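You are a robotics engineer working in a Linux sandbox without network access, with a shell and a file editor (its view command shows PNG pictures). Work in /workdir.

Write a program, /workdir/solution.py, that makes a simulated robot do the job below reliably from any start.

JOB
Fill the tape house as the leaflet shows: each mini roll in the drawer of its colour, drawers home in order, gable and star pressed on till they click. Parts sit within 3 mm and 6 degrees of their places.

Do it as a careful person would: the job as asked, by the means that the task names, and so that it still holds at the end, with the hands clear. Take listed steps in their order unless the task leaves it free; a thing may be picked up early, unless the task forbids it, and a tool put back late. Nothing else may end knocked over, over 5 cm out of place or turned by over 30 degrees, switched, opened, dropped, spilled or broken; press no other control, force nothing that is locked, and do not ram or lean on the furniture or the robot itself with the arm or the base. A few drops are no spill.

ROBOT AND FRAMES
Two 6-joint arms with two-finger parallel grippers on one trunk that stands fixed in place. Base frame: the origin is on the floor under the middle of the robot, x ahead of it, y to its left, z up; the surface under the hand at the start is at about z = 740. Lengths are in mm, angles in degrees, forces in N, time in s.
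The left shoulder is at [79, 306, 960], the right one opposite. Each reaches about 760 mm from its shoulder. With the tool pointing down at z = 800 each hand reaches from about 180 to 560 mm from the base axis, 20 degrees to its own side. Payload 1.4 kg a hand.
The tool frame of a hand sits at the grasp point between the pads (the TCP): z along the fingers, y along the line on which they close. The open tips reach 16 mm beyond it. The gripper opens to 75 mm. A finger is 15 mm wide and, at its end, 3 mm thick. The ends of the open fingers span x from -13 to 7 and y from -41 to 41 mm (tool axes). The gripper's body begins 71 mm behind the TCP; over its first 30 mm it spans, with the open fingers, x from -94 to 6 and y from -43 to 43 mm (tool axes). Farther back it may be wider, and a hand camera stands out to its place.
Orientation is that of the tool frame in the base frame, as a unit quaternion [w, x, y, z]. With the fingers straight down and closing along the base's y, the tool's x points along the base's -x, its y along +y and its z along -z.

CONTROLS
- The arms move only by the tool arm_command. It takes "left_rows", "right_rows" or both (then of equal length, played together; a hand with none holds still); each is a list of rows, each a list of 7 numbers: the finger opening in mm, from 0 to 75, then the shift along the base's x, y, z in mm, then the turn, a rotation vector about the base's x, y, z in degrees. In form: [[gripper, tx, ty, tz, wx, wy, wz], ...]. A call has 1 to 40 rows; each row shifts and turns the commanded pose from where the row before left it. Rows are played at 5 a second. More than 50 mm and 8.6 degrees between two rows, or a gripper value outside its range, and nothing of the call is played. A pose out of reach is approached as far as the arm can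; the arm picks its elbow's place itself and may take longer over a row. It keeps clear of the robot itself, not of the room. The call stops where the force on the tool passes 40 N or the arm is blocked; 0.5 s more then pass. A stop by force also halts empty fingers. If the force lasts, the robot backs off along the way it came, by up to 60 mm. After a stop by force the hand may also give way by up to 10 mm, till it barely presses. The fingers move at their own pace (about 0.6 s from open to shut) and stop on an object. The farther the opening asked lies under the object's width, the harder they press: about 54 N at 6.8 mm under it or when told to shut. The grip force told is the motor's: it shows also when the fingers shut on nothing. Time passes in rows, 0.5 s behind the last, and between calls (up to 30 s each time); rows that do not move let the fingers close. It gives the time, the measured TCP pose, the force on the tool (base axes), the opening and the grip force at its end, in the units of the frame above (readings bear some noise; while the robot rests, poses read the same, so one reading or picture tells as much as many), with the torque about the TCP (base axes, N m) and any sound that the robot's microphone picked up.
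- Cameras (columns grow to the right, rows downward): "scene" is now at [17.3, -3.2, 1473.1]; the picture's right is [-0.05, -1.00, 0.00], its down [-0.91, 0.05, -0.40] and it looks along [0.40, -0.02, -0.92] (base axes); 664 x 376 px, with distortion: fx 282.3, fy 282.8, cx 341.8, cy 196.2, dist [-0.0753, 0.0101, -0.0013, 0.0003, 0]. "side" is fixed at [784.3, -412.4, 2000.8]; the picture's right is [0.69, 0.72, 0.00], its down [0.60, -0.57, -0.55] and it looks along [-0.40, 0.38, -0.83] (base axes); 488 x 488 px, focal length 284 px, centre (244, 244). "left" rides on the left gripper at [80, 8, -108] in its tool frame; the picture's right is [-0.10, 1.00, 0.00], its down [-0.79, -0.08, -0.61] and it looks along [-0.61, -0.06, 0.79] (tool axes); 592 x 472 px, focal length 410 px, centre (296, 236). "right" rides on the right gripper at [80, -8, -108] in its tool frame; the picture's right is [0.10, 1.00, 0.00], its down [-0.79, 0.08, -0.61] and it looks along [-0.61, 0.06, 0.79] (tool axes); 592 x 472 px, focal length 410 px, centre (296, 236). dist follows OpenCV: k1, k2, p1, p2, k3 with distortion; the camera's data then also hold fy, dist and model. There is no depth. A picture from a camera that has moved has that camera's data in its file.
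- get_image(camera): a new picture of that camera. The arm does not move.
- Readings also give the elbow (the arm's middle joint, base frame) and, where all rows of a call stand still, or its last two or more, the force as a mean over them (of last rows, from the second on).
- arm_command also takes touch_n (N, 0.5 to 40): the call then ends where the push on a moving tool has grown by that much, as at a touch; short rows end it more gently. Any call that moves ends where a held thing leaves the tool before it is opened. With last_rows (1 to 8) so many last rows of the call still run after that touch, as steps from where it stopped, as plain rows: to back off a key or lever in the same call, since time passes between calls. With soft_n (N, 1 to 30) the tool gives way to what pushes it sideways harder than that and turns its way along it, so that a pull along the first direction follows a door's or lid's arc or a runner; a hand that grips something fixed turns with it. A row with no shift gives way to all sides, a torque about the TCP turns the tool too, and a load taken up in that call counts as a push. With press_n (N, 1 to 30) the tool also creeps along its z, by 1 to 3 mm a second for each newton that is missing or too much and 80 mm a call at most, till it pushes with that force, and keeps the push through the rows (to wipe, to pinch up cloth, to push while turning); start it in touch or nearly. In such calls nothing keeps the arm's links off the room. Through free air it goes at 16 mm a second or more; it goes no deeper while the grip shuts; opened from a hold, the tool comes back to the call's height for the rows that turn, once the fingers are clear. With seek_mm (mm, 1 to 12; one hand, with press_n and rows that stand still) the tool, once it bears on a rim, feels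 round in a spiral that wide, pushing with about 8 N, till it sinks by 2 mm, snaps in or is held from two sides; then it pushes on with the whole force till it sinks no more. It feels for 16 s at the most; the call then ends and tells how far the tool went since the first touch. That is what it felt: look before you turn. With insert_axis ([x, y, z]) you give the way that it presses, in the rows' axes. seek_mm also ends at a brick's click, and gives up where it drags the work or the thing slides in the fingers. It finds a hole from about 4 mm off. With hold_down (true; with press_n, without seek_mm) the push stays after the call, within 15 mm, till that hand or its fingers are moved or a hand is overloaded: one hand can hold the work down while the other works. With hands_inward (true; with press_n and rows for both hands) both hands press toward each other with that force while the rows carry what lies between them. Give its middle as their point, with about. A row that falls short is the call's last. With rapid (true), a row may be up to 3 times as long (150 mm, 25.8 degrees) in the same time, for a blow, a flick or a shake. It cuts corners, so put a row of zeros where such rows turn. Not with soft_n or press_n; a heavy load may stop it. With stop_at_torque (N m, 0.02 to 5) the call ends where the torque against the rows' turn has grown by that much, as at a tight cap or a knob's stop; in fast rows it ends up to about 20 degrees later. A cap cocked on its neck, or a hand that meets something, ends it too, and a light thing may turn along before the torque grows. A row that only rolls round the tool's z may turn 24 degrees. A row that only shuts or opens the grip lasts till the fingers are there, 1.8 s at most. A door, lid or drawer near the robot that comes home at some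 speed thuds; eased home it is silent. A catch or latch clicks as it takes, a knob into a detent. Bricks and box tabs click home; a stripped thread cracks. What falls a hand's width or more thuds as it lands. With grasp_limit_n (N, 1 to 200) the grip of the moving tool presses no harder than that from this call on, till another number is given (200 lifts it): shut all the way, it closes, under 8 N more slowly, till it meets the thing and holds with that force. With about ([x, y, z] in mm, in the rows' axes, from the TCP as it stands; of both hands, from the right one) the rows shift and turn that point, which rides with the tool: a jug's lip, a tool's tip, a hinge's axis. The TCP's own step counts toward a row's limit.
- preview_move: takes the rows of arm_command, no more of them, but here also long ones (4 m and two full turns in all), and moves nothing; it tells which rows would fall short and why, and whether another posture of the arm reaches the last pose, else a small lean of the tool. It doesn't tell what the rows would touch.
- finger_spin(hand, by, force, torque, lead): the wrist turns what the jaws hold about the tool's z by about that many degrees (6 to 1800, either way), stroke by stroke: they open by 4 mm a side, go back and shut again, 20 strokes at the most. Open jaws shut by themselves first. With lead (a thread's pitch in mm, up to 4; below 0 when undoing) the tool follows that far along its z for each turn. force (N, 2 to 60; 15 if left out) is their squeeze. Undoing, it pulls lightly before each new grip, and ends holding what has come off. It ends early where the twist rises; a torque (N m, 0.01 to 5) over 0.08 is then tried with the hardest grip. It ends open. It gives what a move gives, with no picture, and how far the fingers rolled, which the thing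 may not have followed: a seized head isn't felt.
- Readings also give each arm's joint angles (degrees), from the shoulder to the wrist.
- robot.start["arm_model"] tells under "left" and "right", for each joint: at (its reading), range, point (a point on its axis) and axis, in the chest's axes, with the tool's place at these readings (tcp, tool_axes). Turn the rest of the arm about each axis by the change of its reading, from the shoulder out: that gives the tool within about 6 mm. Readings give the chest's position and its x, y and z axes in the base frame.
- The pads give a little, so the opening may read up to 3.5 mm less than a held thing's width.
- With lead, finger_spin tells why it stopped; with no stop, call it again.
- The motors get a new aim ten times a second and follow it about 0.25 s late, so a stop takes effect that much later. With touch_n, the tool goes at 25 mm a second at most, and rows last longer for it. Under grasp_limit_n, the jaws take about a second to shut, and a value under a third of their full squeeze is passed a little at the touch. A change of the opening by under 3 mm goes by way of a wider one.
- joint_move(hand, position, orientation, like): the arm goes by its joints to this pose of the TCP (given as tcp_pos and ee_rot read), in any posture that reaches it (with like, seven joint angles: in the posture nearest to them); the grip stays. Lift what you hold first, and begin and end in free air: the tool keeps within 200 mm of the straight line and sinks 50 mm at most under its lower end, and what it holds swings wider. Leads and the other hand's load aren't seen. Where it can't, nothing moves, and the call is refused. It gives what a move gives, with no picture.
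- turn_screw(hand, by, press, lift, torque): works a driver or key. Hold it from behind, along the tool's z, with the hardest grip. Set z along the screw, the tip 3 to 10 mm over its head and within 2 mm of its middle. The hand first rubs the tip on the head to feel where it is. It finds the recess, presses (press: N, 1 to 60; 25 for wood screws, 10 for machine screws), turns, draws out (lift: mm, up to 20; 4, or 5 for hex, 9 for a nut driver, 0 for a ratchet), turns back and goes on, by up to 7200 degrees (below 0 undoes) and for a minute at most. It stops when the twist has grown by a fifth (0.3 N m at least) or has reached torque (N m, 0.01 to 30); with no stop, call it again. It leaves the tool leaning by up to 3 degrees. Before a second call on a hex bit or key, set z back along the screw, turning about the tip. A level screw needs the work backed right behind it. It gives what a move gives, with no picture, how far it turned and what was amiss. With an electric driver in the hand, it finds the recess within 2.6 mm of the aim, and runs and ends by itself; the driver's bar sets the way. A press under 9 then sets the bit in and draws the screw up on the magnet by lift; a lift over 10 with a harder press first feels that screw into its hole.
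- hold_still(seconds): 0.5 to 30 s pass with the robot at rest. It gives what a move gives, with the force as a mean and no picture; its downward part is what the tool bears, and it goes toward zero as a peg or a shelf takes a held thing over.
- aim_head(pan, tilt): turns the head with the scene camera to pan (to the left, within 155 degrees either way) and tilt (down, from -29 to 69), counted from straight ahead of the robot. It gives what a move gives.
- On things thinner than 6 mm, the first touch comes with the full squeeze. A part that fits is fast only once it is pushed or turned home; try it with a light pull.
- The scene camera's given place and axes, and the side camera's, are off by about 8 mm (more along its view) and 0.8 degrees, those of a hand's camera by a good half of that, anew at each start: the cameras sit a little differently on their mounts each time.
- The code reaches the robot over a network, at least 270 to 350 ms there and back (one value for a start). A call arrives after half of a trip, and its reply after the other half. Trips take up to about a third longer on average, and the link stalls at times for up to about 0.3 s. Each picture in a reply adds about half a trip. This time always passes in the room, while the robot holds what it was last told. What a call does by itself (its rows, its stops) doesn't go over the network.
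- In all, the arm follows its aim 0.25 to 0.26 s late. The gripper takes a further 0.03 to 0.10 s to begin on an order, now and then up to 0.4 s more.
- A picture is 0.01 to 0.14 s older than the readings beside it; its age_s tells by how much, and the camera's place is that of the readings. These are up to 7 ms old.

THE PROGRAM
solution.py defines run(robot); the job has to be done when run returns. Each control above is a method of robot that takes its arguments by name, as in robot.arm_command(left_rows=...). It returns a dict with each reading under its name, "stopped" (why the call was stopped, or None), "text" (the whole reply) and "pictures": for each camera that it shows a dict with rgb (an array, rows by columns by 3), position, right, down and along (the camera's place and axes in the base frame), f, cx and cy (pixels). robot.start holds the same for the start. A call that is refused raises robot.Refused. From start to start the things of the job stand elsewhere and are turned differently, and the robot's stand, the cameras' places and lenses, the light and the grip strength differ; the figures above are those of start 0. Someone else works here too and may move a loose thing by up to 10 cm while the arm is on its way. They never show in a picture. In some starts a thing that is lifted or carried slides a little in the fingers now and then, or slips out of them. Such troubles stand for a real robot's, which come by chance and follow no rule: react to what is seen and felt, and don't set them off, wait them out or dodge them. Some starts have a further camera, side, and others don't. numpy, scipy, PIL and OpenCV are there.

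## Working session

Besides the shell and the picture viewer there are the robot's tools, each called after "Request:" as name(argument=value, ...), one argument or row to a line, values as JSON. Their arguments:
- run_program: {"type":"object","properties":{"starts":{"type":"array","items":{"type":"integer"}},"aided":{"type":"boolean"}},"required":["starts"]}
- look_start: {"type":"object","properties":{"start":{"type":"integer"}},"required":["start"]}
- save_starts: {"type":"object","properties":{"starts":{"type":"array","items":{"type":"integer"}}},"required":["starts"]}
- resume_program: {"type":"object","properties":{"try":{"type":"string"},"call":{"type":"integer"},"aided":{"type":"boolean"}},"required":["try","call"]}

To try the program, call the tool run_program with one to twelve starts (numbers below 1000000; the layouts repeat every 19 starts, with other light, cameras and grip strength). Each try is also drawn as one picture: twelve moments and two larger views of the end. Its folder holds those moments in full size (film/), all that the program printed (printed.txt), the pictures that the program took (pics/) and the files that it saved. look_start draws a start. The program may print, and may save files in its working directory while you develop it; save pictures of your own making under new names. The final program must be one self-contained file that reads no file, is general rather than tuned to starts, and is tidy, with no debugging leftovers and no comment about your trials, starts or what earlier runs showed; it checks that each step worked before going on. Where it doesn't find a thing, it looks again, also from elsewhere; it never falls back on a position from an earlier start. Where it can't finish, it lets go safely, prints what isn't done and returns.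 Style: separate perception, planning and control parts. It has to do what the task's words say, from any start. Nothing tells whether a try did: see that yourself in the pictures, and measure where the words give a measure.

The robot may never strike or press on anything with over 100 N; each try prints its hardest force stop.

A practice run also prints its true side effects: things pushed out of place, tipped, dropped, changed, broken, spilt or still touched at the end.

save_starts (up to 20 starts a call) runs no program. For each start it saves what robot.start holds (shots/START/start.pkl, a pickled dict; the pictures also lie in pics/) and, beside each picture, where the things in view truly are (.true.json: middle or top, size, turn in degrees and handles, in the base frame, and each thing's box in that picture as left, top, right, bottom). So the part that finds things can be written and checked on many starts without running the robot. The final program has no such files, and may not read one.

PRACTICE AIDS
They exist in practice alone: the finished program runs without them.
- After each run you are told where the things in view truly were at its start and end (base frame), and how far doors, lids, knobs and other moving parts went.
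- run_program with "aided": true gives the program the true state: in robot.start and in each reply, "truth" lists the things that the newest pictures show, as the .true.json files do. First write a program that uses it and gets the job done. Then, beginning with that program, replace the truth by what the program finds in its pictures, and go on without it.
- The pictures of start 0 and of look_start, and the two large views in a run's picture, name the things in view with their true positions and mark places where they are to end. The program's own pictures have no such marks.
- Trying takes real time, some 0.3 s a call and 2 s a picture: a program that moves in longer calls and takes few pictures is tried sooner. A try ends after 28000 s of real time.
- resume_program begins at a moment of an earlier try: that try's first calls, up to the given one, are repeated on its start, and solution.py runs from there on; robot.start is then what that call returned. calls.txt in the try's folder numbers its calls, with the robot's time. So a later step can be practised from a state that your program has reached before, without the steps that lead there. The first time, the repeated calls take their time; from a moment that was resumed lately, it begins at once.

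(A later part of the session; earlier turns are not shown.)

Request:
run_program(
  starts=[19,21,23,28,29,32,33,37],
  aided=true,
)

```text
start 19: the program ran to its end; ended at 347 s after 204 calls; force stops 0; side effects: house gable is still touched; house star is still touched; picture: runs/021_start19/film.png
truly, at the start (base frame, mm): plywood house middle [416.0, -197.0, 787.0], turned -172.0 degrees; little drawer middle [561.0, -436.0, 753.0], turned 163.0 degrees; mini roll middle [573.0, 64.0, 747.0], turned -144.0 degrees; little drawer middle [443.0, -83.0, 753.0], turned 161.0 degrees; mini roll middle [592.0, -512.0, 747.0], turned -65.0 degrees; little drawer middle [550.0, -354.0, 753.0], turned -2.0 degrees; mini roll middle [357.0, -62.0, 747.0], turned -58.0 degrees; little drawer middle [479.0, 152.0, 753.0], turned -55.0 degrees; mini roll middle [359.0, 8.0, 747.0], turned -136.0 degrees; little drawer middle [377.0, -381.0, 753.0], turned 93.0 degrees; mini roll middle [668.0, -73.0, 747.0], turned -15.0 degrees; little drawer middle [405.0, 308.0, 753.0], turned 84.0 degrees; mini roll middle [553.0, 388.0, 747.0], turned -67.0 degrees; little drawer middle [677.0, 403.0, 753.0], turned 53.0 degrees; mini roll middle [317.0, -548.0, 747.0], turned -20.0 degrees; little drawer middle [461.0, -329.0, 753.0], turned -165.0 degrees
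truly, at the end (base frame, mm): plywood house middle [470.0, 15.0, 787.0], turned -92.0 degrees; little drawer middle [561.0, -436.0, 753.0], turned 163.0 degrees; little drawer middle [310.0, 226.0, 753.0], turned -90.0 degrees; little drawer middle [550.0, -354.0, 753.0], turned -2.0 degrees; mini roll middle [357.0, -62.0, 747.0], turned -58.0 degrees; little drawer middle [436.0, 226.0, 753.0], turned -91.0 degrees; mini roll middle [359.0, 8.0, 747.0], turned -136.0 degrees; mini roll middle [668.0, -73.0, 747.0], turned -15.0 degrees; little drawer middle [405.0, 308.0, 753.0], turned 84.0 degrees; mini roll middle [553.0, 388.0, 747.0], turned -67.0 degrees; little drawer middle [677.0, 403.0, 753.0], turned 53.0 degrees; mini roll middle [317.0, -548.0, 747.0], turned -20.0 degrees; mini roll middle [669.0, -449.0, 747.0], turned 123.0 degrees; gable middle [455.0, 16.0, 865.0], turned -92.0 degrees; star middle [442.0, 7.0, 914.0], turned -91.0 degrees; gable rest middle [654.0, 208.0, 748.0], turned -86.0 degrees
<run_path>.Trouble: the left arm stopped: out of reach
calls 204 t 346.5 cpu 41

start 21: the program ran to its end; ended at 159 s after 76 calls; force stops 0; side effects: none; picture: runs/021_start21/film.png
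truly, at the start (base frame, mm): plywood house middle [493.0, -89.0, 787.0], turned -90.0 degrees; little drawer middle [753.0, -357.0, 753.0], turned 167.0 degrees; mini roll middle [352.0, 157.0, 747.0], turned 130.0 degrees; little drawer middle [513.0, 98.0, 753.0], turned 73.0 degrees; mini roll middle [556.0, -425.0, 747.0], turned 24.0 degrees; little drawer middle [539.0, -305.0, 753.0], turned -44.0 degrees; mini roll middle [458.0, 399.0, 747.0], turned -55.0 degrees; little drawer middle [752.0, 283.0, 753.0], turned -164.0 degrees; mini roll middle [463.0, 288.0, 747.0], turned -58.0 degrees; little drawer middle [334.0, -389.0, 753.0], turned -37.0 degrees; mini roll middle [591.0, -82.0, 747.0], turned -48.0 degrees; little drawer middle [349.0, 19.0, 753.0], turned 64.0 degrees; mini roll middle [393.0, 92.0, 747.0], turned 29.0 degrees; little drawer middle [545.0, 323.0, 753.0], turned -34.0 degrees; mini roll middle [306.0, -158.0, 747.0], turned 19.0 degrees; little drawer middle [603.0, -558.0, 753.0], turned -18.0 degrees
truly, at the end (base frame, mm): plywood house middle [493.0, -89.0, 787.0], turned -90.0 degrees; little drawer middle [753.0, -357.0, 753.0], turned 167.0 degrees; mini roll middle [352.0, 157.0, 747.0], turned 130.0 degrees; little drawer middle [513.0, 98.0, 753.0], turned 73.0 degrees; mini roll middle [556.0, -425.0, 747.0], turned 24.0 degrees; little drawer middle [539.0, -305.0, 753.0], turned -44.0 degrees; mini roll middle [458.0, 399.0, 747.0], turned -55.0 degrees; little drawer middle [752.0, 283.0, 753.0], turned -164.0 degrees; mini roll middle [463.0, 288.0, 747.0], turned -58.0 degrees; little drawer middle [334.0, -389.0, 753.0], turned -37.0 degrees; mini roll middle [591.0, -82.0, 747.0], turned -48.0 degrees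; little drawer middle [349.0, 19.0, 753.0], turned 64.0 degrees; mini roll middle [393.0, 92.0, 747.0], turned 29.0 degrees; little drawer middle [545.0, 323.0, 753.0], turned -34.0 degrees; little drawer middle [603.0, -558.0, 753.0], turned -18.0 degrees; mini roll middle [661.0, -438.0, 747.0], turned -47.0 degrees
<run_path>.Trouble: not all parts of the kit can be found
calls 76 t 158.3 cpu 30

start 23: the program ran to its end; ended at 460 s after 264 calls; force stops 0; side effects: house star is still touched; picture: runs/021_start23/film.png
truly, at the start (base frame, mm): plywood house middle [579.0, -65.0, 787.0], turned 90.0 degrees; little drawer middle [385.0, -474.0, 753.0], turned 106.0 degrees; mini roll middle [390.0, 217.0, 747.0], turned -168.0 degrees; little drawer middle [437.0, 437.0, 753.0], turned -78.0 degrees; mini roll middle [436.0, -344.0, 747.0], turned 136.0 degrees; little drawer middle [673.0, -372.0, 753.0], turned 120.0 degrees; mini roll middle [506.0, 338.0, 747.0], turned 94.0 degrees; little drawer middle [522.0, 262.0, 753.0], turned -128.0 degrees; mini roll middle [431.0, 115.0, 747.0], turned -160.0 degrees; little drawer middle [490.0, -482.0, 753.0], turned -111.0 degrees; mini roll middle [532.0, -248.0, 747.0], turned 176.0 degrees; little drawer middle [426.0, -15.0, 753.0], turned -118.0 degrees; mini roll middle [341.0, 280.0, 747.0], turned -14.0 degrees; little drawer middle [513.0, 125.0, 753.0], turned 177.0 degrees; mini roll middle [707.0, -492.0, 747.0], turned -5.0 degrees; little drawer middle [427.0, -251.0, 753.0], turned 112.0 degrees
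truly, at the end (base frame, mm): plywood house middle [484.0, 23.0, 787.0], turned -90.0 degrees; little drawer middle [385.0, -474.0, 753.0], turned 106.0 degrees; mini roll middle [390.0, 217.0, 747.0], turned -168.0 degrees; little drawer middle [437.0, 437.0, 753.0], turned -78.0 degrees; mini roll middle [436.0, -344.0, 747.0], turned 136.0 degrees; little drawer middle [673.0, -372.0, 753.0], turned 120.0 degrees; mini roll middle [424.0, 374.0, 747.0], turned 95.0 degrees; little drawer middle [320.0, 375.0, 753.0], turned -91.0 degrees; mini roll middle [454.0, 224.0, 747.0], turned -160.0 degrees; little drawer middle [490.0, -482.0, 753.0], turned -111.0 degrees; mini roll middle [532.0, -248.0, 747.0], turned 176.0 degrees; little drawer middle [321.0, -200.0, 753.0], turned -90.0 degrees; mini roll middle [341.0, 280.0, 747.0], turned -14.0 degrees; little drawer middle [421.0, 300.0, 753.0], turned -90.0 degrees; mini roll middle [707.0, -492.0, 747.0], turned -5.0 degrees; little drawer middle [427.0, -251.0, 753.0], turned 112.0 degrees
<run_path>.Trouble: the left arm stopped: out of reach
calls 264 t 460.3 cpu 51

start 28: the program ran to its end; ended at 285 s after 148 calls; force stops 0; side effects: none; picture: runs/021_start28/film.png
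truly, at the start (base frame, mm): plywood house middle [425.0, -76.0, 787.0], turned -179.0 degrees; little drawer middle [516.0, -343.0, 753.0], turned -151.0 degrees; mini roll middle [384.0, 83.0, 747.0], turned 99.0 degrees; little drawer middle [556.0, 63.0, 753.0], turned 81.0 degrees; mini roll middle [441.0, -490.0, 747.0], turned 18.0 degrees; little drawer middle [626.0, -263.0, 753.0], turned 172.0 degrees; mini roll middle [624.0, -64.0, 747.0], turned 30.0 degrees; little drawer middle [517.0, 268.0, 753.0], turned -73.0 degrees; mini roll middle [406.0, 152.0, 747.0], turned 57.0 degrees; little drawer middle [668.0, -503.0, 753.0], turned 40.0 degrees; mini roll middle [372.0, -245.0, 747.0], turned 150.0 degrees; little drawer middle [311.0, 210.0, 753.0], turned -23.0 degrees; mini roll middle [404.0, 447.0, 747.0], turned -91.0 degrees; little drawer middle [773.0, 218.0, 753.0], turned -80.0 degrees; mini roll middle [456.0, -177.0, 747.0], turned 38.0 degrees; little drawer middle [294.0, -370.0, 753.0], turned 144.0 degrees
truly, at the end (base frame, mm): plywood house middle [493.0, 9.0, 787.0], turned -91.0 degrees; little drawer middle [516.0, -343.0, 753.0], turned -151.0 degrees; mini roll middle [384.0, 83.0, 747.0], turned 99.0 degrees; little drawer middle [400.0, 265.0, 753.0], turned 0.0 degrees; mini roll middle [441.0, -490.0, 747.0], turned 18.0 degrees; little drawer middle [626.0, -263.0, 753.0], turned 172.0 degrees; mini roll middle [624.0, -64.0, 747.0], turned 30.0 degrees; little drawer middle [517.0, 268.0, 753.0], turned -73.0 degrees; mini roll middle [406.0, 152.0, 747.0], turned 57.0 degrees; little drawer middle [668.0, -503.0, 753.0], turned 40.0 degrees; mini roll middle [372.0, -245.0, 747.0], turned 150.0 degrees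; little drawer middle [311.0, 210.0, 753.0], turned -23.0 degrees; mini roll middle [404.0, 447.0, 747.0], turned -91.0 degrees; little drawer middle [773.0, 218.0, 753.0], turned -80.0 degrees; mini roll middle [456.0, -177.0, 747.0], turned 38.0 degrees; little drawer middle [294.0, -370.0, 753.0], turned 144.0 degrees
calls 148 t 284.4 cpu 33

start 29: the program ran to its end; ended at 445 s after 249 calls; force stops 0; side effects: house star is still touched; picture: runs/021_start29/film.png
truly, at the start (base frame, mm): plywood house middle [384.0, 7.0, 787.0], turned 97.0 degrees; little drawer middle [517.0, -106.0, 753.0], turned -99.0 degrees; mini roll middle [406.0, 275.0, 747.0], turned 115.0 degrees; little drawer middle [440.0, 431.0, 753.0], turned -175.0 degrees; mini roll middle [479.0, -314.0, 747.0], turned 139.0 degrees; little drawer middle [585.0, -269.0, 753.0], turned 97.0 degrees; mini roll middle [629.0, 322.0, 747.0], turned -79.0 degrees; little drawer middle [677.0, 125.0, 753.0], turned -115.0 degrees; mini roll middle [532.0, 135.0, 747.0], turned 154.0 degrees; little drawer middle [659.0, -385.0, 753.0], turned 22.0 degrees; mini roll middle [688.0, -146.0, 747.0], turned -11.0 degrees; little drawer middle [509.0, 242.0, 753.0], turned -33.0 degrees; mini roll middle [500.0, 542.0, 747.0], turned 149.0 degrees; little drawer middle [526.0, 362.0, 753.0], turned -179.0 degrees; mini roll middle [653.0, 14.0, 747.0], turned 146.0 degrees; little drawer middle [386.0, -234.0, 753.0], turned -47.0 degrees
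truly, at the end (base frame, mm): plywood house middle [500.0, 12.0, 787.0], turned -92.0 degrees; little drawer middle [283.0, -203.0, 753.0], turned -90.0 degrees; mini roll middle [406.0, 275.0, 747.0], turned 115.0 degrees; little drawer middle [440.0, 431.0, 753.0], turned -175.0 degrees; mini roll middle [479.0, -314.0, 747.0], turned 139.0 degrees; little drawer middle [585.0, -269.0, 753.0], turned 97.0 degrees; mini roll middle [465.0, 320.0, 747.0], turned -78.0 degrees; little drawer middle [677.0, 125.0, 753.0], turned -115.0 degrees; mini roll middle [563.0, 194.0, 747.0], turned 155.0 degrees; little drawer middle [659.0, -385.0, 753.0], turned 22.0 degrees; mini roll middle [688.0, -146.0, 747.0], turned -11.0 degrees; little drawer middle [458.0, 219.0, 753.0], turned -91.0 degrees; mini roll middle [500.0, 542.0, 747.0], turned 149.0 degrees; little drawer middle [357.0, 494.0, 753.0], turned -91.0 degrees; mini roll middle [653.0, 14.0, 747.0], turned 146.0 degrees; little drawer middle [386.0, -234.0, 753.0], turned -47.0 degrees
<run_path>.Trouble: the left arm stopped: out of reach
calls 249 t 444.5 cpu 50

start 32: the program ran to its end; ended at 456 s after 268 calls; force stops 0; side effects: house star is still touched; picture: runs/021_start32/film.png
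truly, at the start (base frame, mm): plywood house middle [558.0, 30.0, 787.0], turned 94.0 degrees; little drawer middle [451.0, 110.0, 753.0], turned -146.0 degrees; mini roll middle [480.0, 193.0, 747.0], turned 93.0 degrees; little drawer middle [773.0, 327.0, 753.0], turned -105.0 degrees; mini roll middle [463.0, -171.0, 747.0], turned -48.0 degrees; little drawer middle [662.0, -376.0, 753.0], turned -57.0 degrees; mini roll middle [691.0, 503.0, 747.0], turned -166.0 degrees; little drawer middle [508.0, 356.0, 753.0], turned -7.0 degrees; mini roll middle [363.0, 286.0, 747.0], turned 17.0 degrees; little drawer middle [387.0, -295.0, 753.0], turned 174.0 degrees; mini roll middle [620.0, -216.0, 747.0], turned 170.0 degrees; little drawer middle [352.0, 43.0, 753.0], turned 180.0 degrees; mini roll middle [407.0, 213.0, 747.0], turned 119.0 degrees; little drawer middle [389.0, 410.0, 753.0], turned -88.0 degrees; mini roll middle [533.0, -253.0, 747.0], turned -98.0 degrees; little drawer middle [370.0, -459.0, 753.0], turned -9.0 degrees
truly, at the end (base frame, mm): plywood house middle [485.0, 7.0, 787.0], turned -92.0 degrees; little drawer middle [299.0, 342.0, 753.0], turned -91.0 degrees; mini roll middle [480.0, 193.0, 747.0], turned 93.0 degrees; little drawer middle [773.0, 327.0, 753.0], turned -105.0 degrees; mini roll middle [463.0, -171.0, 747.0], turned -48.0 degrees; little drawer middle [662.0, -376.0, 753.0], turned -57.0 degrees; mini roll middle [691.0, 503.0, 747.0], turned -166.0 degrees; little drawer middle [454.0, 515.0, 753.0], turned -91.0 degrees; mini roll middle [363.0, 286.0, 747.0], turned 17.0 degrees; little drawer middle [387.0, -295.0, 753.0], turned 174.0 degrees; mini roll middle [620.0, -216.0, 747.0], turned 170.0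 degrees; little drawer middle [298.0, 218.0, 753.0], turned -91.0 degrees; mini roll middle [407.0, 213.0, 747.0], turned 119.0 degrees; little drawer middle [389.0, 410.0, 753.0], turned -88.0 degrees; mini roll middle [533.0, -253.0, 747.0], turned -98.0 degrees; little drawer middle [370.0, -459.0, 753.0], turned -9.0 degrees
<run_path>.Trouble: the left arm stopped: out of reach
calls 268 t 455.9 cpu 48

start 33: the program ran to its end; ended at 166 s after 77 calls; force stops 0; side effects: none; picture: runs/021_start33/film.png
truly, at the start (base frame, mm): plywood house middle [538.0, -48.0, 787.0], turned -90.0 degrees; little drawer middle [420.0, -110.0, 753.0], turned 36.0 degrees; mini roll middle [551.0, 116.0, 747.0], turned 116.0 degrees; little drawer middle [499.0, 252.0, 753.0], turned -78.0 degrees; mini roll middle [245.0, -240.0, 747.0], turned 53.0 degrees; little drawer middle [551.0, -453.0, 753.0], turned 159.0 degrees; mini roll middle [656.0, -17.0, 747.0], turned -56.0 degrees; little drawer middle [413.0, 86.0, 753.0], turned 75.0 degrees; mini roll middle [423.0, -19.0, 747.0], turned 145.0 degrees; little drawer middle [462.0, -216.0, 753.0], turned -84.0 degrees; mini roll middle [714.0, -331.0, 747.0], turned -100.0 degrees; little drawer middle [599.0, 468.0, 753.0], turned -110.0 degrees; mini roll middle [443.0, 183.0, 747.0], turned 4.0 degrees; little drawer middle [296.0, 175.0, 753.0], turned -14.0 degrees; mini roll middle [382.0, -489.0, 747.0], turned 134.0 degrees; little drawer middle [570.0, -233.0, 753.0], turned 2.0 degrees
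truly, at the end (base frame, mm): plywood house middle [538.0, -48.0, 787.0], turned -90.0 degrees; little drawer middle [420.0, -110.0, 753.0], turned 36.0 degrees; mini roll middle [551.0, 116.0, 747.0], turned 116.0 degrees; little drawer middle [499.0, 252.0, 753.0], turned -78.0 degrees; mini roll middle [245.0, -240.0, 747.0], turned 53.0 degrees; mini roll middle [656.0, -17.0, 747.0], turned -56.0 degrees; little drawer middle [413.0, 86.0, 753.0], turned 75.0 degrees; mini roll middle [423.0, -19.0, 747.0], turned 145.0 degrees; little drawer middle [462.0, -216.0, 753.0], turned -84.0 degrees; mini roll middle [714.0, -331.0, 747.0], turned -100.0 degrees; little drawer middle [599.0, 468.0, 753.0], turned -110.0 degrees; mini roll middle [443.0, 183.0, 747.0], turned 4.0 degrees; little drawer middle [296.0, 175.0, 753.0], turned -14.0 degrees; little drawer middle [570.0, -233.0, 753.0], turned 2.0 degrees; mini roll middle [631.0, -159.0, 747.0], turned 137.0 degrees; gable middle [653.0, 252.0, 786.0], turned -90.0 degrees
<run_path>.Trouble: not all parts of the kit can be found
calls 77 t 165.0 cpu 28

start 37: the program ran to its end; ended at 288 s after 168 calls; force stops 0; side effects: none; picture: runs/021_start37/film.png
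truly, at the start (base frame, mm): plywood house middle [546.0, -79.0, 787.0], turned -68.0 degrees; little drawer middle [401.0, 46.0, 753.0], turned 149.0 degrees; mini roll middle [573.0, 430.0, 747.0], turned 134.0 degrees; little drawer middle [372.0, 138.0, 753.0], turned 3.0 degrees; mini roll middle [405.0, -410.0, 747.0], turned 107.0 degrees; little drawer middle [650.0, -511.0, 753.0], turned 8.0 degrees; mini roll middle [325.0, -12.0, 747.0], turned -33.0 degrees; little drawer middle [561.0, 326.0, 753.0], turned 175.0 degrees; mini roll middle [611.0, 90.0, 747.0], turned 36.0 degrees; little drawer middle [326.0, -363.0, 753.0], turned -56.0 degrees; mini roll middle [506.0, -418.0, 747.0], turned 30.0 degrees; little drawer middle [490.0, 110.0, 753.0], turned 72.0 degrees; mini roll middle [499.0, 441.0, 747.0], turned -126.0 degrees; little drawer middle [284.0, 253.0, 753.0], turned 172.0 degrees; mini roll middle [430.0, -242.0, 747.0], turned -122.0 degrees; little drawer middle [671.0, -378.0, 753.0], turned 149.0 degrees
truly, at the end (base frame, mm): plywood house middle [501.0, 16.0, 787.0], turned -89.0 degrees; little drawer middle [401.0, 46.0, 753.0], turned 149.0 degrees; mini roll middle [573.0, 430.0, 747.0], turned 134.0 degrees; little drawer middle [372.0, 138.0, 753.0], turned 3.0 degrees; mini roll middle [405.0, -410.0, 747.0], turned 107.0 degrees; little drawer middle [650.0, -511.0, 753.0], turned 8.0 degrees; mini roll middle [325.0, -12.0, 747.0], turned -33.0 degrees; little drawer middle [406.0, 352.0, 753.0], turned -90.0 degrees; mini roll middle [611.0, 90.0, 747.0], turned 36.0 degrees; little drawer middle [326.0, -363.0, 753.0], turned -56.0 degrees; mini roll middle [506.0, -418.0, 747.0], turned 30.0 degrees;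 little drawer middle [466.0, 259.0, 753.0], turned -180.0 degrees; mini roll middle [499.0, 441.0, 747.0], turned -126.0 degrees; little drawer middle [284.0, 253.0, 753.0], turned 172.0 degrees; mini roll middle [430.0, -242.0, 747.0], turned -122.0 degrees; little drawer middle [671.0, -378.0, 753.0], turned 149.0 degrees
calls 168 t 287.9 cpu 34
```

```bash
cd /workdir/runs; for s in 19 28 37; do echo == $s; sed -n '/mount gable/,$p' 021_start$s/notes.txt | grep -v "see \|File \|^    \|Traceback\|nudge" | cut -c1-170 | head -90; done
```

```text
== 19
[81 151] mount gable house
[81 151] carry_out white drawer Move(left c53 w48 tilt15 tw0@0 -> [325. 225.] yaw0 [])
[81 151] pick left white drawer Grasp(w48 tilt15)
[84 160]    str err [-1.   0.5 -0.9  0.2  0.1 -0.3] w67.8 
[85 160] clasp left white drawer Grasp(w48 tilt15)
[87 164]    str err [-1.5  0.4 -2.1  0.1  0.6  0. ] w47.8 
[88 164] set_down left
[91 170]    str err [-1.   0.1  1.  -0.   0.4  0.1] w47.8 
[91 170] release left 68.0
[93 174]    str err [ 0.1  0.5  0.3 -0.2 -0.  -0.1] w67.6 
[94 174] slide gable's rest Move(left c39 w16 tilt54 tw27@6 -> [597. 238.] yaw31 [])
[97 184]    str err [-1.   0.2 -1.3  0.1  0.1 -0.1] w74.4 
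[98 184] clasp left gable's rest Grasp(w16 tilt54)
[102 193] release left 75.0
[104 197]    str err [-0.9  1.6 -1.2 -0.1  0.5  0.1] w74.9 
[105 197] pick left gable Grasp(w16 tilt30) 22.0
[108 203]    str err [-0.1 -0.5  0.   0.1  0.1 -0.1] w35.6 
[109 203] clasp left gable Grasp(w16 tilt30)
[111 206]    str err [-2.7  0.2 -5.4  0.   0.6  0. ] w15.5 
[112 206] run
[117 217]    str err [-0.3  1.2 -2.   0.3  0.4  0.2] w15.5 
[129 229]    str err [-0.9 -0.1 -2.4  0.1  0.4 -0.3] w15.5 
[131 229]    fit [-0.2 -0.2  3.1 -0.1  0.1 -0.2]
[132 233]    press 5.0 F [-2.   0.3 -0.8] heard: snap
[132 233] release left 36.0
[134 236]    str err [ 0.   0.8 -0.   0.1 -0.1 -0.1] w36.7 
[135 236] put_back gable's rest
[135 236] slide gable's rest Move(left c62 w60 tilt45 tw0@107 -> [637. 203.] yaw16 [])
[139 247]    str err [ 0.5  0.5 -0.1  0.2 -0.3  0.1] w75.0 
[140 247] clasp left gable's rest Grasp(w60 tilt45)
[142 255] release left 75.0
[144 258]    str err [ 0.2 -1.6  1.   0.  -0.2 -0.2] w74.6 
[145 258] slide gable's rest Move(left c30 w0 tilt30 tw0@100 -> [655. 208.] yaw1 [])
[150 268]    str err [ 0.3 -0.9  1.5 -0.1 -0.1 -0.1] w0.0 
[152 274]    str err [ 1.2  0.3  1.5 -0.  -0.3  0. ] w0.0 
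[153 274] find gable's rest
[153 274] mount star gable
[153 274] pick right star Grasp(w46 tilt30) 22.0
[157 285]    str err [ 0.9 -0.1 -0.8 -0.2  0.3  0. ] w66.0 
[158 285] clasp right star Grasp(w46 tilt30)
[160 289]    str err [ 0.2 -0.5 -0.9  0.1 -0.1 -0.2] w44.4 
[161 289] run
[166 299]    str err [ -3.4 -13.6  -4.6  -3.9   1.4   1.3] w44.4 
[169 302]    str err [ -4.8 -14.9  -4.9  -4.2   1.7   1.2] w44.4 
[172 305]    str err [ -4.4 -16.2  -5.2  -4.3   1.8   1.1] w44.4 
[175 310]    str err [ -8.5 -14.5  -0.3  -2.7   2.1   0.8] w44.4 
[178 313]    str err [ -8.9 -13.4  -2.7  -2.9   2.5   0.8] w44.4 
[181 316]    str err [ -8.9 -13.6  -4.3  -3.1   2.4   0.5] w44.4 
[184 319]    str err [ -9.4 -12.7  -7.7  -2.9   2.6   0.3] w44.4 
[187 323]    str err [-10.7 -12.1 -10.5  -2.7   2.8   0.1] w44.4 
[189 323]    fit [-13.1 -13.7  -5.5  -2.6   2.8   0.1]
[190 328]    press 5.0 F [4.8 2.9 2.2] 
[192 328]    fit [-12.7 -12.1 -12.9  -2.1   3.1  -0.2]
[193 332]    press 10.0 F [-2.1 -6.1 -0.5] 
[195 332]    fit [-12.7 -11.8 -13.2  -2.1   3.1  -0.3]
[196 336]    press 15.0 F [-2.8 -3.8  0.3] 
[198 336]    fit [-12.9 -11.4 -13.3  -2.    3.2  -0.3]
[199 341]    press 20.0 F [-2.  -4.3 -0.9] 
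[201 341]    fit [-13.  -10.9 -13.3  -1.8   3.1  -0.3]
[202 344] !! the right arm stopped: out of reach
[202 344] set_down right
[203 345] !! the left arm stopped: out of reach
[203 345] set_down right
[204 346] !! the left arm stopped: out of reach
<run_path>.Trouble: the left arm stopped: out of reach

== 28
[56 119] mount gable house
[56 119] slide gable's rest Move(left c41 w16 tilt47 tw36@6 -> [600. 259.] yaw26 [])
[60 133]    str err [ 0.9 -0.1  1.1 -0.   0.2 -0.2] w74.5 
[61 133] clasp left gable's rest Grasp(w16 tilt47)
[65 142] release left 75.0
[67 146]    str err [ 1.2  0.7 -1.8  0.1 -0.1 -0.3] w75.1 
[68 146] pick left gable Grasp(w16 tilt30) 22.0
[71 153]    str err [-0.8 -0.7 -0.2  0.1 -0.2 -0.1] w35.9 
[72 153] clasp left gable Grasp(w16 tilt30)
[74 157]    str err [-2.8  0.2 -3.5  0.   1.   0. ] w15.8 
[75 157] run
[80 169]    str err [-0.6  0.7 -2.9  0.4  0.4  0.1] w15.8 
[92 181]    str err [-0.9  0.1 -0.6 -0.   0.3  0.1] w15.8 
[94 181]    fit [-0.4 -0.3  4.3 -0.2  0.2 -0. ]
[95 186]    press 5.0 F [-4.4  2.5 -2.2] heard: snap
[95 186] release left 36.0
[97 190]    str err [-0.3  0.4  0.7  0.2 -0.1 -0. ] w35.5 
[98 190] put_back gable's rest
[98 190] slide gable's rest Move(left c27 w0 tilt30 tw0@100 -> [639. 263.] yaw-4 [])
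[104 206]    str err [ 0.7  0.2  1.6  0.1  0.2 -0. ] w0.1 
[106 214]    str err [-0.2 -0.3  0.1 -0.  -0.  -0.3] w0.1 
[107 214] find gable's rest
[107 214] mount star gable
[107 214] pick right star Grasp(w46 tilt30) 22.0
[111 225]    str err [-1.4  1.2  0.4  0.1 -0.3 -0.1] w66.1 
[114 227] clasp right star Grasp(w46 tilt30)
[116 231]    str err [-0.8 -0.1 -1.9 -0.   0.   0. ] w44.3 
[117 231] run
[122 242]    str err [-0.5 -0.1 -0.5 -0.1  0.3 -0. ] w44.3 
[125 246]    str err [-0.3 -0.2  4.7  0.3 -0.4  0.2] w44.3 
[127 246]    fit [-0.   0.5  9.9  0.3 -0.4  0.2]
[128 250]    wipe asked [ 0.4 -1.7  0. ] went [-1.  -3.3 -0.4] 
[130 250]    fit [-1.2 -3.1  9.8 -0.2  0.1 -0.3]
[131 255]    wipe asked [1.5 4.5 0. ] went [-0.3  4.2 -0.1] 
[133 255]    fit [-1.1  0.6 10.   0.1 -0.1 -0. ]
[134 259]    wipe asked [ 2.3 -2.   0. ] went [ 1.  -1.5 -0.3] 
[136 259]    fit [-0.5  0.3  9.7  0.1  0.  -0.2]
[137 263]    wipe asked [ 2.3  0.6 -0. ] went [0.6 0.  0.6] 
[139 263]    fit [ 0.1 -0.  10.   0.2  0.1 -0. ]
[140 267]    wipe asked [-2.4 -0.2 -0. ] went [-0.4  0.5 -5.7] 
[142 267]    fit [ 0.9 -0.5  4.1  0.  -0.  -0.2]
[143 272]    press 5.0 F [-5.2 -5.8 -2.2] heard: snap
[143 272] release right 65.6
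[145 275]    str err [-0.8 -0.8 -2.4  0.  -0.1  0. ] w65.0 
[146 275] put_back star's block
== 37
[55 103] mount gable house
[55 103] carry_out yellow drawer Move(left c31 w48 tilt0 tw0@0 -> [400. 350.] yaw0 [])
[55 103] pick left yellow drawer Grasp(w48 tilt0)
[58 111]    str err [-0.6 -0.3 -0.7 -0.3  0.3  0.2] w68.1 
[59 111] clasp left yellow drawer Grasp(w48 tilt0)
[61 115]    str err [-1.4  0.  -2.8  0.   0.6  0.1] w47.7 
[62 115] set_down left
[65 122]    str err [-3.4 -0.4 -0.3 -0.2  0.7 -0.2] w47.7 
[65 122] release left 68.0
[67 125]    str err [-1.6 -0.1 -0.1 -0.   0.2  0. ] w67.3 
[68 125] slide gable's rest Move(left c38 w16 tilt54 tw18@46 -> [564. 268.] yaw27 [])
[71 133]    str err [-2.8  1.1 -5.1 -0.2  1.1 -0. ] w74.8 
[73 135]    str err [ 0.   0.5 -1.6 -0.2  0.  -0.1] w74.8 
[74 135] clasp left gable's rest Grasp(w16 tilt54)
[78 145] release left 75.0
[80 148]    str err [ 0.2  0.1 -1.1 -0.   0.2  0. ] w74.8 
[81 148] pick left gable Grasp(w16 tilt20) 22.0
[84 155]    str err [ 1.1 -0.5  0.9 -0.  -0.1 -0.2] w35.9 
[85 155] clasp left gable Grasp(w16 tilt20)
[87 158]    str err [-2.3 -0.  -3.3  0.   0.7  0. ] w15.6 
[88 158] run
[96 172]    str err [-1.   0.7 -4.4  0.2  0.3 -0.1] w15.6 
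[105 180]    str err [ 0.  -0.5 -1.3 -0.1 -0.1 -0.1] w15.6 
[107 180]    fit [-0.1 -0.4  3.7 -0.1  0.  -0.1]
[108 185]    press 5.0 F [ 2.7 -2.   0.6] heard: snap
[108 185] release left 36.0
[110 189]    str err [ 1.1  1.8  0.7 -0.1 -0.2  0.1] w36.6 
[111 189] put_back gable's rest
[111 189] slide gable's rest Move(left c34 w60 tilt25 tw0@104 -> [634. 233.] yaw27 [])
[115 199]    str err [ 0.8  0.5  1.4  0.2 -0.4  0. ] w75.0 
[116 199] clasp left gable's rest Grasp(w60 tilt25)
[118 205] release left 75.0
[120 208]    str err [-1.  -0.1 -0.2  0.   0.5  0.3] w74.7 
[121 208] slide gable's rest Move(left c18 w0 tilt38 tw0@2 -> [704. 268.] yaw27 [])
[130 221]    str err [-1.9 -0.1 -1.5  0.5  0.5  0.1] w0.0 
[132 228]    str err [ 0.2  1.4 -1.   0.1  0.1 -0. ] w0.0 
[133 228] find gable's rest
[133 228] mount star gable
[133 228] pick right star Grasp(w46 tilt30) 22.0
[137 240]    str err [ 0.2  0.3 -4.1  0.   0.2  0.1] w65.9 
[140 242] clasp right star Grasp(w46 tilt30)
[142 246]    str err [-0.2 -0.3 -2.2 -0.   0.3 -0. ] w44.1 
[143 246] run
[151 260]    str err [ 0.1  0.9  1.4 -0.1 -0.2 -0.1] w44.1 
[154 264]    str err [ 0.1  0.6  3.9  0.3 -0.4  0.1] w44.1 
[156 264]    fit [ 0.2  1.1  9.7  0.4 -0.3 -0. ]
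[157 268]    wipe asked [-0.3 -2.3  0. ] went [-0.6 -1.9 -0.6] 
[159 268]    fit [-0.5 -1.   9.3 -0.   0.   0. ]
[160 271]    wipe asked [ 0.6  2.6 -0. ] went [ 0.1  2.2 -2.2] 
[162 271]    fit [-0.2  0.1  7.1  0.1  0.1 -0.4]
[163 276]    press 5.0 F [-1.1 -2.6 -1.1] heard: snap
[163 276] release right 65.6
[165 280]    str err [ 0.  -0.  -2.   0.1 -0.1 -0. ] w65.4 
[166 280] put_back star's block
```

```bash
cd /workdir/runs; for s in 23 29 32; do echo == $s; sed -n '/mount gable/,$p' 021_start$s/notes.txt | grep -v "see \|File \|^    \|Traceback\|nudge" | awk '/mount star/{f=1} f||!/str err|clasp|release|set_down|pick/' | cut -c1-150 | head -44; done; cat /workdir/dev/sh1.py; sed -n '160,170p' 021_start19/calls.txt | cut -c1-200
```

```text
== 23
[120 235] mount gable house
[120 235] carry_out yellow drawer Move(left c44 w48 tilt0 tw0@0 -> [325. 375.] yaw0 [])
[135 257] carry_out green roll Move(left c37 w35 tilt0 tw0@-0 -> [425. 375.] yaw0 [])
[148 277] slide gable's rest Move(left c45 w16 tilt54 tw-36@-6 -> [515. 377.] yaw-2 [])
[170 317] run
[186 337]    fit [-0.7  1.4  9.4  0.2  0.   0.2]
[187 340]    wipe asked [ 1.4 -2.6  0. ] went [-0.2 -0.2 -0. ] 
[189 340]    fit [-0.8  1.2  9.3  0.2  0.   0.2]
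[190 344]    wipe asked [ 1.4 -2.2  0. ] went [ 1.6 -1.4 -0.6] 
[192 344]    fit [-0.1 -0.6  8.3  0.1  0.2 -0.1]
[193 348]    wipe asked [0.9 1.5 0. ] went [ 1.5  2.2 -5.9] 
[195 348]    fit [ 0.3  0.2  2.   0.3  0.  -0.1]
[196 352]    press 5.0 F [-3.4  1.4 -2.3] heard: snap
[199 356] put_back gable's rest
[199 356] slide gable's rest Move(left c32 w60 tilt0 tw0@-0 -> [559. 271.] yaw-1 [])
[209 379] slide gable's rest Move(left c13 w0 tilt30 tw0@0 -> [648. 269.] yaw-1 [])
[217 396] find gable's rest
[217 396] mount star gable
[217 396] pick right star Grasp(w46 tilt30) 22.0
[221 407]    str err [ 0.1  1.4 -0.4 -0.3 -0.1  0.2] w65.9 
[224 409] clasp right star Grasp(w46 tilt30)
[226 413]    str err [-0.7 -0.3 -1.8  0.1 -0.1 -0. ] w44.0 
[227 413] run
[232 424]    str err [ -2.6 -14.3  -2.7  -3.6   1.2   1.5] w44.0 
[235 427]    str err [ -0.9 -16.8  -2.   -3.8   1.2   1.4] w44.0 
[238 430]    str err [ -1.7 -17.9  -3.3  -3.9   1.5   1. ] w44.0 
[241 434]    str err [ -5.6 -17.9  -0.3  -3.2   2.1   0.3] w44.0 
[244 437]    str err [ -9.2 -14.3  -9.1  -2.8   2.9  -0. ] w44.0 
[247 440]    str err [ -8.6 -12.  -11.4  -2.6   2.7   0.2] w44.0 
[250 443]    str err [ -8.6 -11.6 -12.2  -2.8   2.9   0.2] w44.0 
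[253 446]    str err [ -9.2 -11.9  -4.4  -2.3   2.1   0.1] w44.0 
[255 446]    fit [-10.4 -13.2   0.8  -2.3   2.1  -0.2]
[256 451]    press 5.0 F [-3.3 -7.   2.8] 
[258 451]    fit [ -9.8 -12.3   0.3  -1.9   1.7  -0.4]
[259 455]    press 10.0 F [-5.3 -8.4  2.2] 
[261 455]    fit [ -9.5 -12.3   0.1  -1.9   1.6  -0.5]
[262 458] !! the right arm stopped: out of reach
[262 458] set_down right
[263 459] !! the left arm stopped: out of reach
[263 459] set_down right
[264 460] !! the left arm stopped: out of reach
<run_path>.Trouble: the left arm stopped: out of reach

== 29
[98 188] mount gable house
[98 188] carry_out orange drawer Move(left c24 w48 tilt0 tw0@0 -> [450. 225.] yaw0 [])
[114 216] carry_out purple drawer Move(left c38 w48 tilt0 tw0@0 -> [325. 350.] yaw0 [])
[116 221] !! the purple drawer has moved
[116 221] mount gable house
[116 221] carry_out purple drawer Move(left c46 w48 tilt0 tw0@0 -> [350. 500.] yaw0 [])
[131 244] carry_out green roll Move(left c52 w35 tilt30 tw0@0 -> [450. 325.] yaw0 [])
[146 266] slide gable's rest Move(left c69 w16 tilt54 tw-47@-6 -> [540. 374.] yaw0 [])
[157 290] slide gable's rest Move(left c10 w16 tilt20 tw0@-3 -> [518. 377.] yaw14 [])
[179 326] run
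[201 353]    fit [-0.1 -0.1  4.1 -0.3  0.1  0.1]
[202 357]    press 5.0 F [ 4.2 -1.7  3.1] heard: snap
[205 361] put_back gable's rest
[205 361] slide gable's rest Move(left c47 w60 tilt0 tw0@-0 -> [539. 374.] yaw0 [])
[219 388] slide gable's rest Move(left c15 w0 tilt30 tw0@0 -> [685. 371.] yaw-1 [])
[226 408] find gable's rest
[226 408] mount star gable
[226 408] pick right star Grasp(w46 tilt48) 22.0
[230 420]    str err [-0.4 -0.6  0.   0.  -0.1  0. ] w65.6 
[233 422] clasp right star Grasp(w46 tilt48)
[235 426]    str err [ 0.6  0.6 -3.5 -0.   0.1  0. ] w44.1 
[236 426] run
[244 440]    str err [-0.5  0.4 -0.2  0.2  0.2 -0.2] w44.1 
[247 442] !! the right arm stopped: out of reach
[247 442] set_down right
[248 443] !! the left arm stopped: out of reach
[248 443] set_down right
[249 444] !! the left arm stopped: out of reach
<run_path>.Trouble: the left arm stopped: out of reach

== 32
[100 183] mount gable house
[100 183] carry_out yellow drawer Move(left c33 w48 tilt0 tw0@0 -> [450. 525.] yaw0 [])
[114 210] carry_out red drawer Move(left c47 w48 tilt0 tw0@0 -> [300. 350.] yaw0 [])
[127 230] slide gable's rest Move(left c32 w16 tilt35 tw-27@13 -> [535. 338.] yaw3 [])
[155 277] run
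[177 305]    fit [ 1.7  0.7  9.9 -0.2 -0.3  0.3]
[178 309]    wipe asked [-3.  -1.3  0. ] went [-1.3 -0.6  0. ] 
[180 309]    fit [ 1.4  0.7  9.7  0.1 -0.6  0.1]
[181 312]    wipe asked [-2.5 -1.   0. ] went [-1.4 -0.6 -0.1] 
[183 312]    fit [-1.2  0.4  9.3 -0.1 -0.1  0.1]
[184 316]    wipe asked [ 2.5 -1.7  0. ] went [ 2.3 -1.  -4.2] 
[186 316]    fit [-0.   0.   4.2  0.3  0.2 -0. ]
[187 321]    press 5.0 F [-1.3  0.5  0.2] heard: snap
[190 324] put_back gable's rest
[190 324] slide gable's rest Move(left c27 w60 tilt0 tw0@-0 -> [535. 373.] yaw3 [])
[200 346] slide gable's rest Move(left c11 w0 tilt30 tw0@0 -> [605. 375.] yaw3 [])
[206 360] find gable's rest
[208 364] slide gable's rest Move(left c49 w60 tilt45 tw0@-7 -> [535. 373.] yaw3 [])
[219 382] slide gable's rest Move(left c14 w0 tilt30 tw0@0 -> [604. 378.] yaw3 [])
[227 399] find gable's rest
[227 399] mount star gable
[227 399] pick right star Grasp(w46 tilt48) 22.0
[231 410]    str err [-0.2 -0.6 -0.8  0.2  0.3 -0.1] w66.1 
[234 412] clasp right star Grasp(w46 tilt48)
[236 416]    str err [ 0.7  0.5  0.8  0.  -0.2 -0. ] w44.3 
[237 416] run
[242 426]    str err [ 0.1  1.1 -1.5  0.2 -0.1 -0.1] w44.3 
[248 432]    str err [ 0.3  1.7  4.5 -0.2 -0.7  0.2] w44.3 
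[250 432]    fit [ 0.3  1.9  9.6 -0.2 -1.   0.1]
[251 436]    wipe asked [ 0.2 -3.5  0.1] went [ 1.1 -1.   0.5] 
[253 436]    fit [ 0.4 -0.6  9.  -0.  -0.6 -0.2]
[254 439]    wipe asked [-0.9  1.9  0.1] went [-0.5  2.4  0.6] 
[256 439]    fit [ 0.6  0.4  9.   0.6  0.  -0.3]
[257 443]    wipe asked [-1.5 -1.5  0. ] went [ 0.8 -0.5  0.3] 
[259 443]    fit [ 0.7 -0.1  8.8 -0.1 -0.5 -0.1]
[260 447]    wipe asked [-0.8  1.7  0.1] went [ 0.3  1.2 -0.6] 
[262 447]    fit [ 0.8  0.2  7.8 -0.  -0.4 -0.2]
[263 451]    wipe asked [-2.7 -0.6  0. ] went [-1.7 -1.1 -5.2] 
[265 451]    fit [-0.1 -0.5  1.9 -0.2  0.1 -0.4]
[266 454] !! the right arm stopped: out of reach
[266 454] set_down right
[267 455] !! the left arm stopped: out of reach
[267 455] set_down right
[268 456] !! the left arm stopped: out of reach
# show pictures at calls with model overlay: sh1.py run n1 n2 ... [-n] (-n: use current solution.py)
from replay import *
import lib
run=sys.argv[1];ns=[int(a) for a in sys.argv[2:] if a.isdigit()];ims=[];sc=float(os.environ.get('SC',1.3));crop=eval(os.environ.get('CROP','None'))
def setup(G):
    ob=G['World'].observe
    def observe(s,arm,pic,wanted=()):
        v=ob(s,arm,pic,wanted)
        if G['R'].n in ns:
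            ims.append(lib.draw(pic,[(t.shape,v.guess(t)) for t in s.things],sc,crop,screens=v.hands()))
            print(G['R'].n,[(G['NOUNS'][t.shape],t.colour,round(t.sighting.support,2) if t.sighting else None,t.missed) for t in s.things if v.coverage(t)>3])
        return v
    G['World'].observe=observe
G=replay(run,max(ns)+1,src='/workdir/solution.py' if '-n' in sys.argv else None,setup=setup,quiet=True)
lib.tile(ims,min(len(ims),int(os.environ.get('COLS',2))))
160 288.7 s arm_command
161 289.0 s get_image
162 292.7 s arm_command
163 296.0 s arm_command
164 296.3 s get_image
165 297.0 s get_image
166 298.9 s arm_command
167 299.2 s get_image
168 299.8 s get_image
169 301.9 s arm_command
170 302.3 s get_image
```

```bash
cd /workdir/dev; SC=1.1 python3 sh1.py ../runs/021_start19 164 165 | tail -3; cat m2.py | head -20; python3 - <<'E'
import pickle
for run,ns in(('19',(162,163,166,202,203)),('29',(247,248)),('32',(266,))):
    f=open('/workdir/runs/021_start%s/log.pkl'%run,'rb');L=[]
    while 1:
        try:L.append(pickle.load(f))
        except EOFError:break
    for n in ns:
        r=L[n][2];print(run,n,list(L[n][1]),r['left_joint angles'],r['right_joint angles'],r['left_tcp_pos'],r['right_tcp_pos'],[l[:330] for l in r['text'].split('\n') if not l.startswith(('left','right','chest','head','t:'))])
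E
```

```text
164 [('roll', 'red', None, 0), ("gable's rest", None, np.float64(0.63), 0), ('gable', None, np.float64(0.64), 0), ('roll', 'blue', np.float64(0.73), 0), ('leaflet', None, None, np.int64(0)), ("star's block", None, None, 0), ('star', None, np.float64(0.56), 0), ('house', None, None, 0)]
165 [("gable's rest", None, None, 0), ('gable', None, np.float64(0.7), 0), ('roll', 'blue', None, 0), ('leaflet', None, None, np.int64(0)), ('roll', 'pink', np.float64(0.72), 0), ("star's block", None, np.float64(0.57), 0), ('star', None, np.float64(0.46), 0), ('house', None, None, 0)]
from lib import *
np.set_printoptions(precision=3,suppress=True,linewidth=200)
def logs(run):
    f=open(run+'/log.pkl','rb');L=[]
    while True:
        try:L.append(pickle.load(f))
        except EOFError:return L
if __name__=='__main__':
  X=[];Y=[]
  for run in('018_start18','018_start14','018_start0'):
    L=logs('../runs/'+run)
    for h in('left','right'):
        C=Chain(1 if h=='left' else -1,[0,0,960.]);d=L[0][2];T=pose(d[h+'_tcp_pos'],quat(d[h+'_ee_rot']));prev=None
        for name,kw,d in L[1:]:
            if h+'_rows' not in kw: continue
            for r in kw[h+'_rows']: T=pose(T[:3,3]+r[1:4],Rotation.from_rotvec(r[4:],degrees=True).as_matrix()@T[:3,:3])
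            if d['stopped'] or 'out of reach' in d['text']: break
            q=C.sharpen(np.delete(d[h+'_joint angles'],2),d[h+'_tcp_pos']);fr=C.frames(q)
            J=step_map(pose(-fr[-1][:3,3]))@C.twists(fr)
            tau=np.degrees(J[:3].T)@np.array(d[h+'_ft_force'])/1000+J[3:].T@np.array(d[h+'_wrist_torque'])
19 162 ['right_rows'] [-12.9, -8.2, 0.0, 105.5, 83.4, 90.4, -0.4] [41.7, 40.7, 0.0, 52.5, 64.4, 110.9, 39.1] [240.6, 343.1, 1009.8] [455.3, 7.7, 972.2] []
19 163 ['left_rows'] [47.1, -6.2, 0.0, 125.1, 16.4, 116.1, 24.7] [41.4, 40.7, 0.0, 52.4, 66.5, 112.2, 37.6] [353.0, 68.1, 963.6] [452.5, -4.5, 971.4] []
19 166 ['right_rows'] [47.2, -6.0, 0.0, 125.2, 16.2, 116.9, 24.7] [41.5, 42.8, 0.0, 49.3, 68.9, 111.7, 37.1] [353.9, 69.3, 963.3] [451.8, -2.8, 967.7] []
19 202 ['right_rows'] [47.7, -5.6, 0.0, 125.7, 17.0, 115.5, 24.1] [41.7, 40.9, 0.0, 61.8, 59.6, 110.1, 39.0] [346.1, 67.9, 954.1] [442.8, -0.6, 924.8] []
19 203 ['left_rows'] [47.7, -5.6, 0.0, 125.7, 17.0, 115.5, 24.1] [41.7, 41.0, 0.0, 61.9, 59.5, 110.0, 39.0] [346.1, 67.8, 954.0] [442.8, -0.5, 924.5] []
29 247 ['right_rows'] [36.4, -10.2, 0.0, 127.2, 12.1, 94.3, 2.8] [45.3, 29.1, 0.0, 81.5, 27.5, 122.8, 35.3] [369.8, 84.6, 976.9] [477.9, 23.8, 967.7] []
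29 248 ['left_rows'] [36.3, -10.2, 0.0, 127.2, 12.1, 94.3, 2.8] [45.2, 29.0, 0.0, 81.5, 27.5, 122.8, 35.3] [369.9, 84.7, 976.8] [477.9, 23.8, 967.8] []
32 266 ['right_rows'] [37.9, -7.5, 0.0, 126.2, 13.0, 94.9, 2.3] [43.6, 31.6, 0.0, 80.3, 33.2, 122.5, 31.3] [366.4, 76.9, 964.3] [475.6, -1.4, 941.9] ['heard: snap']
```

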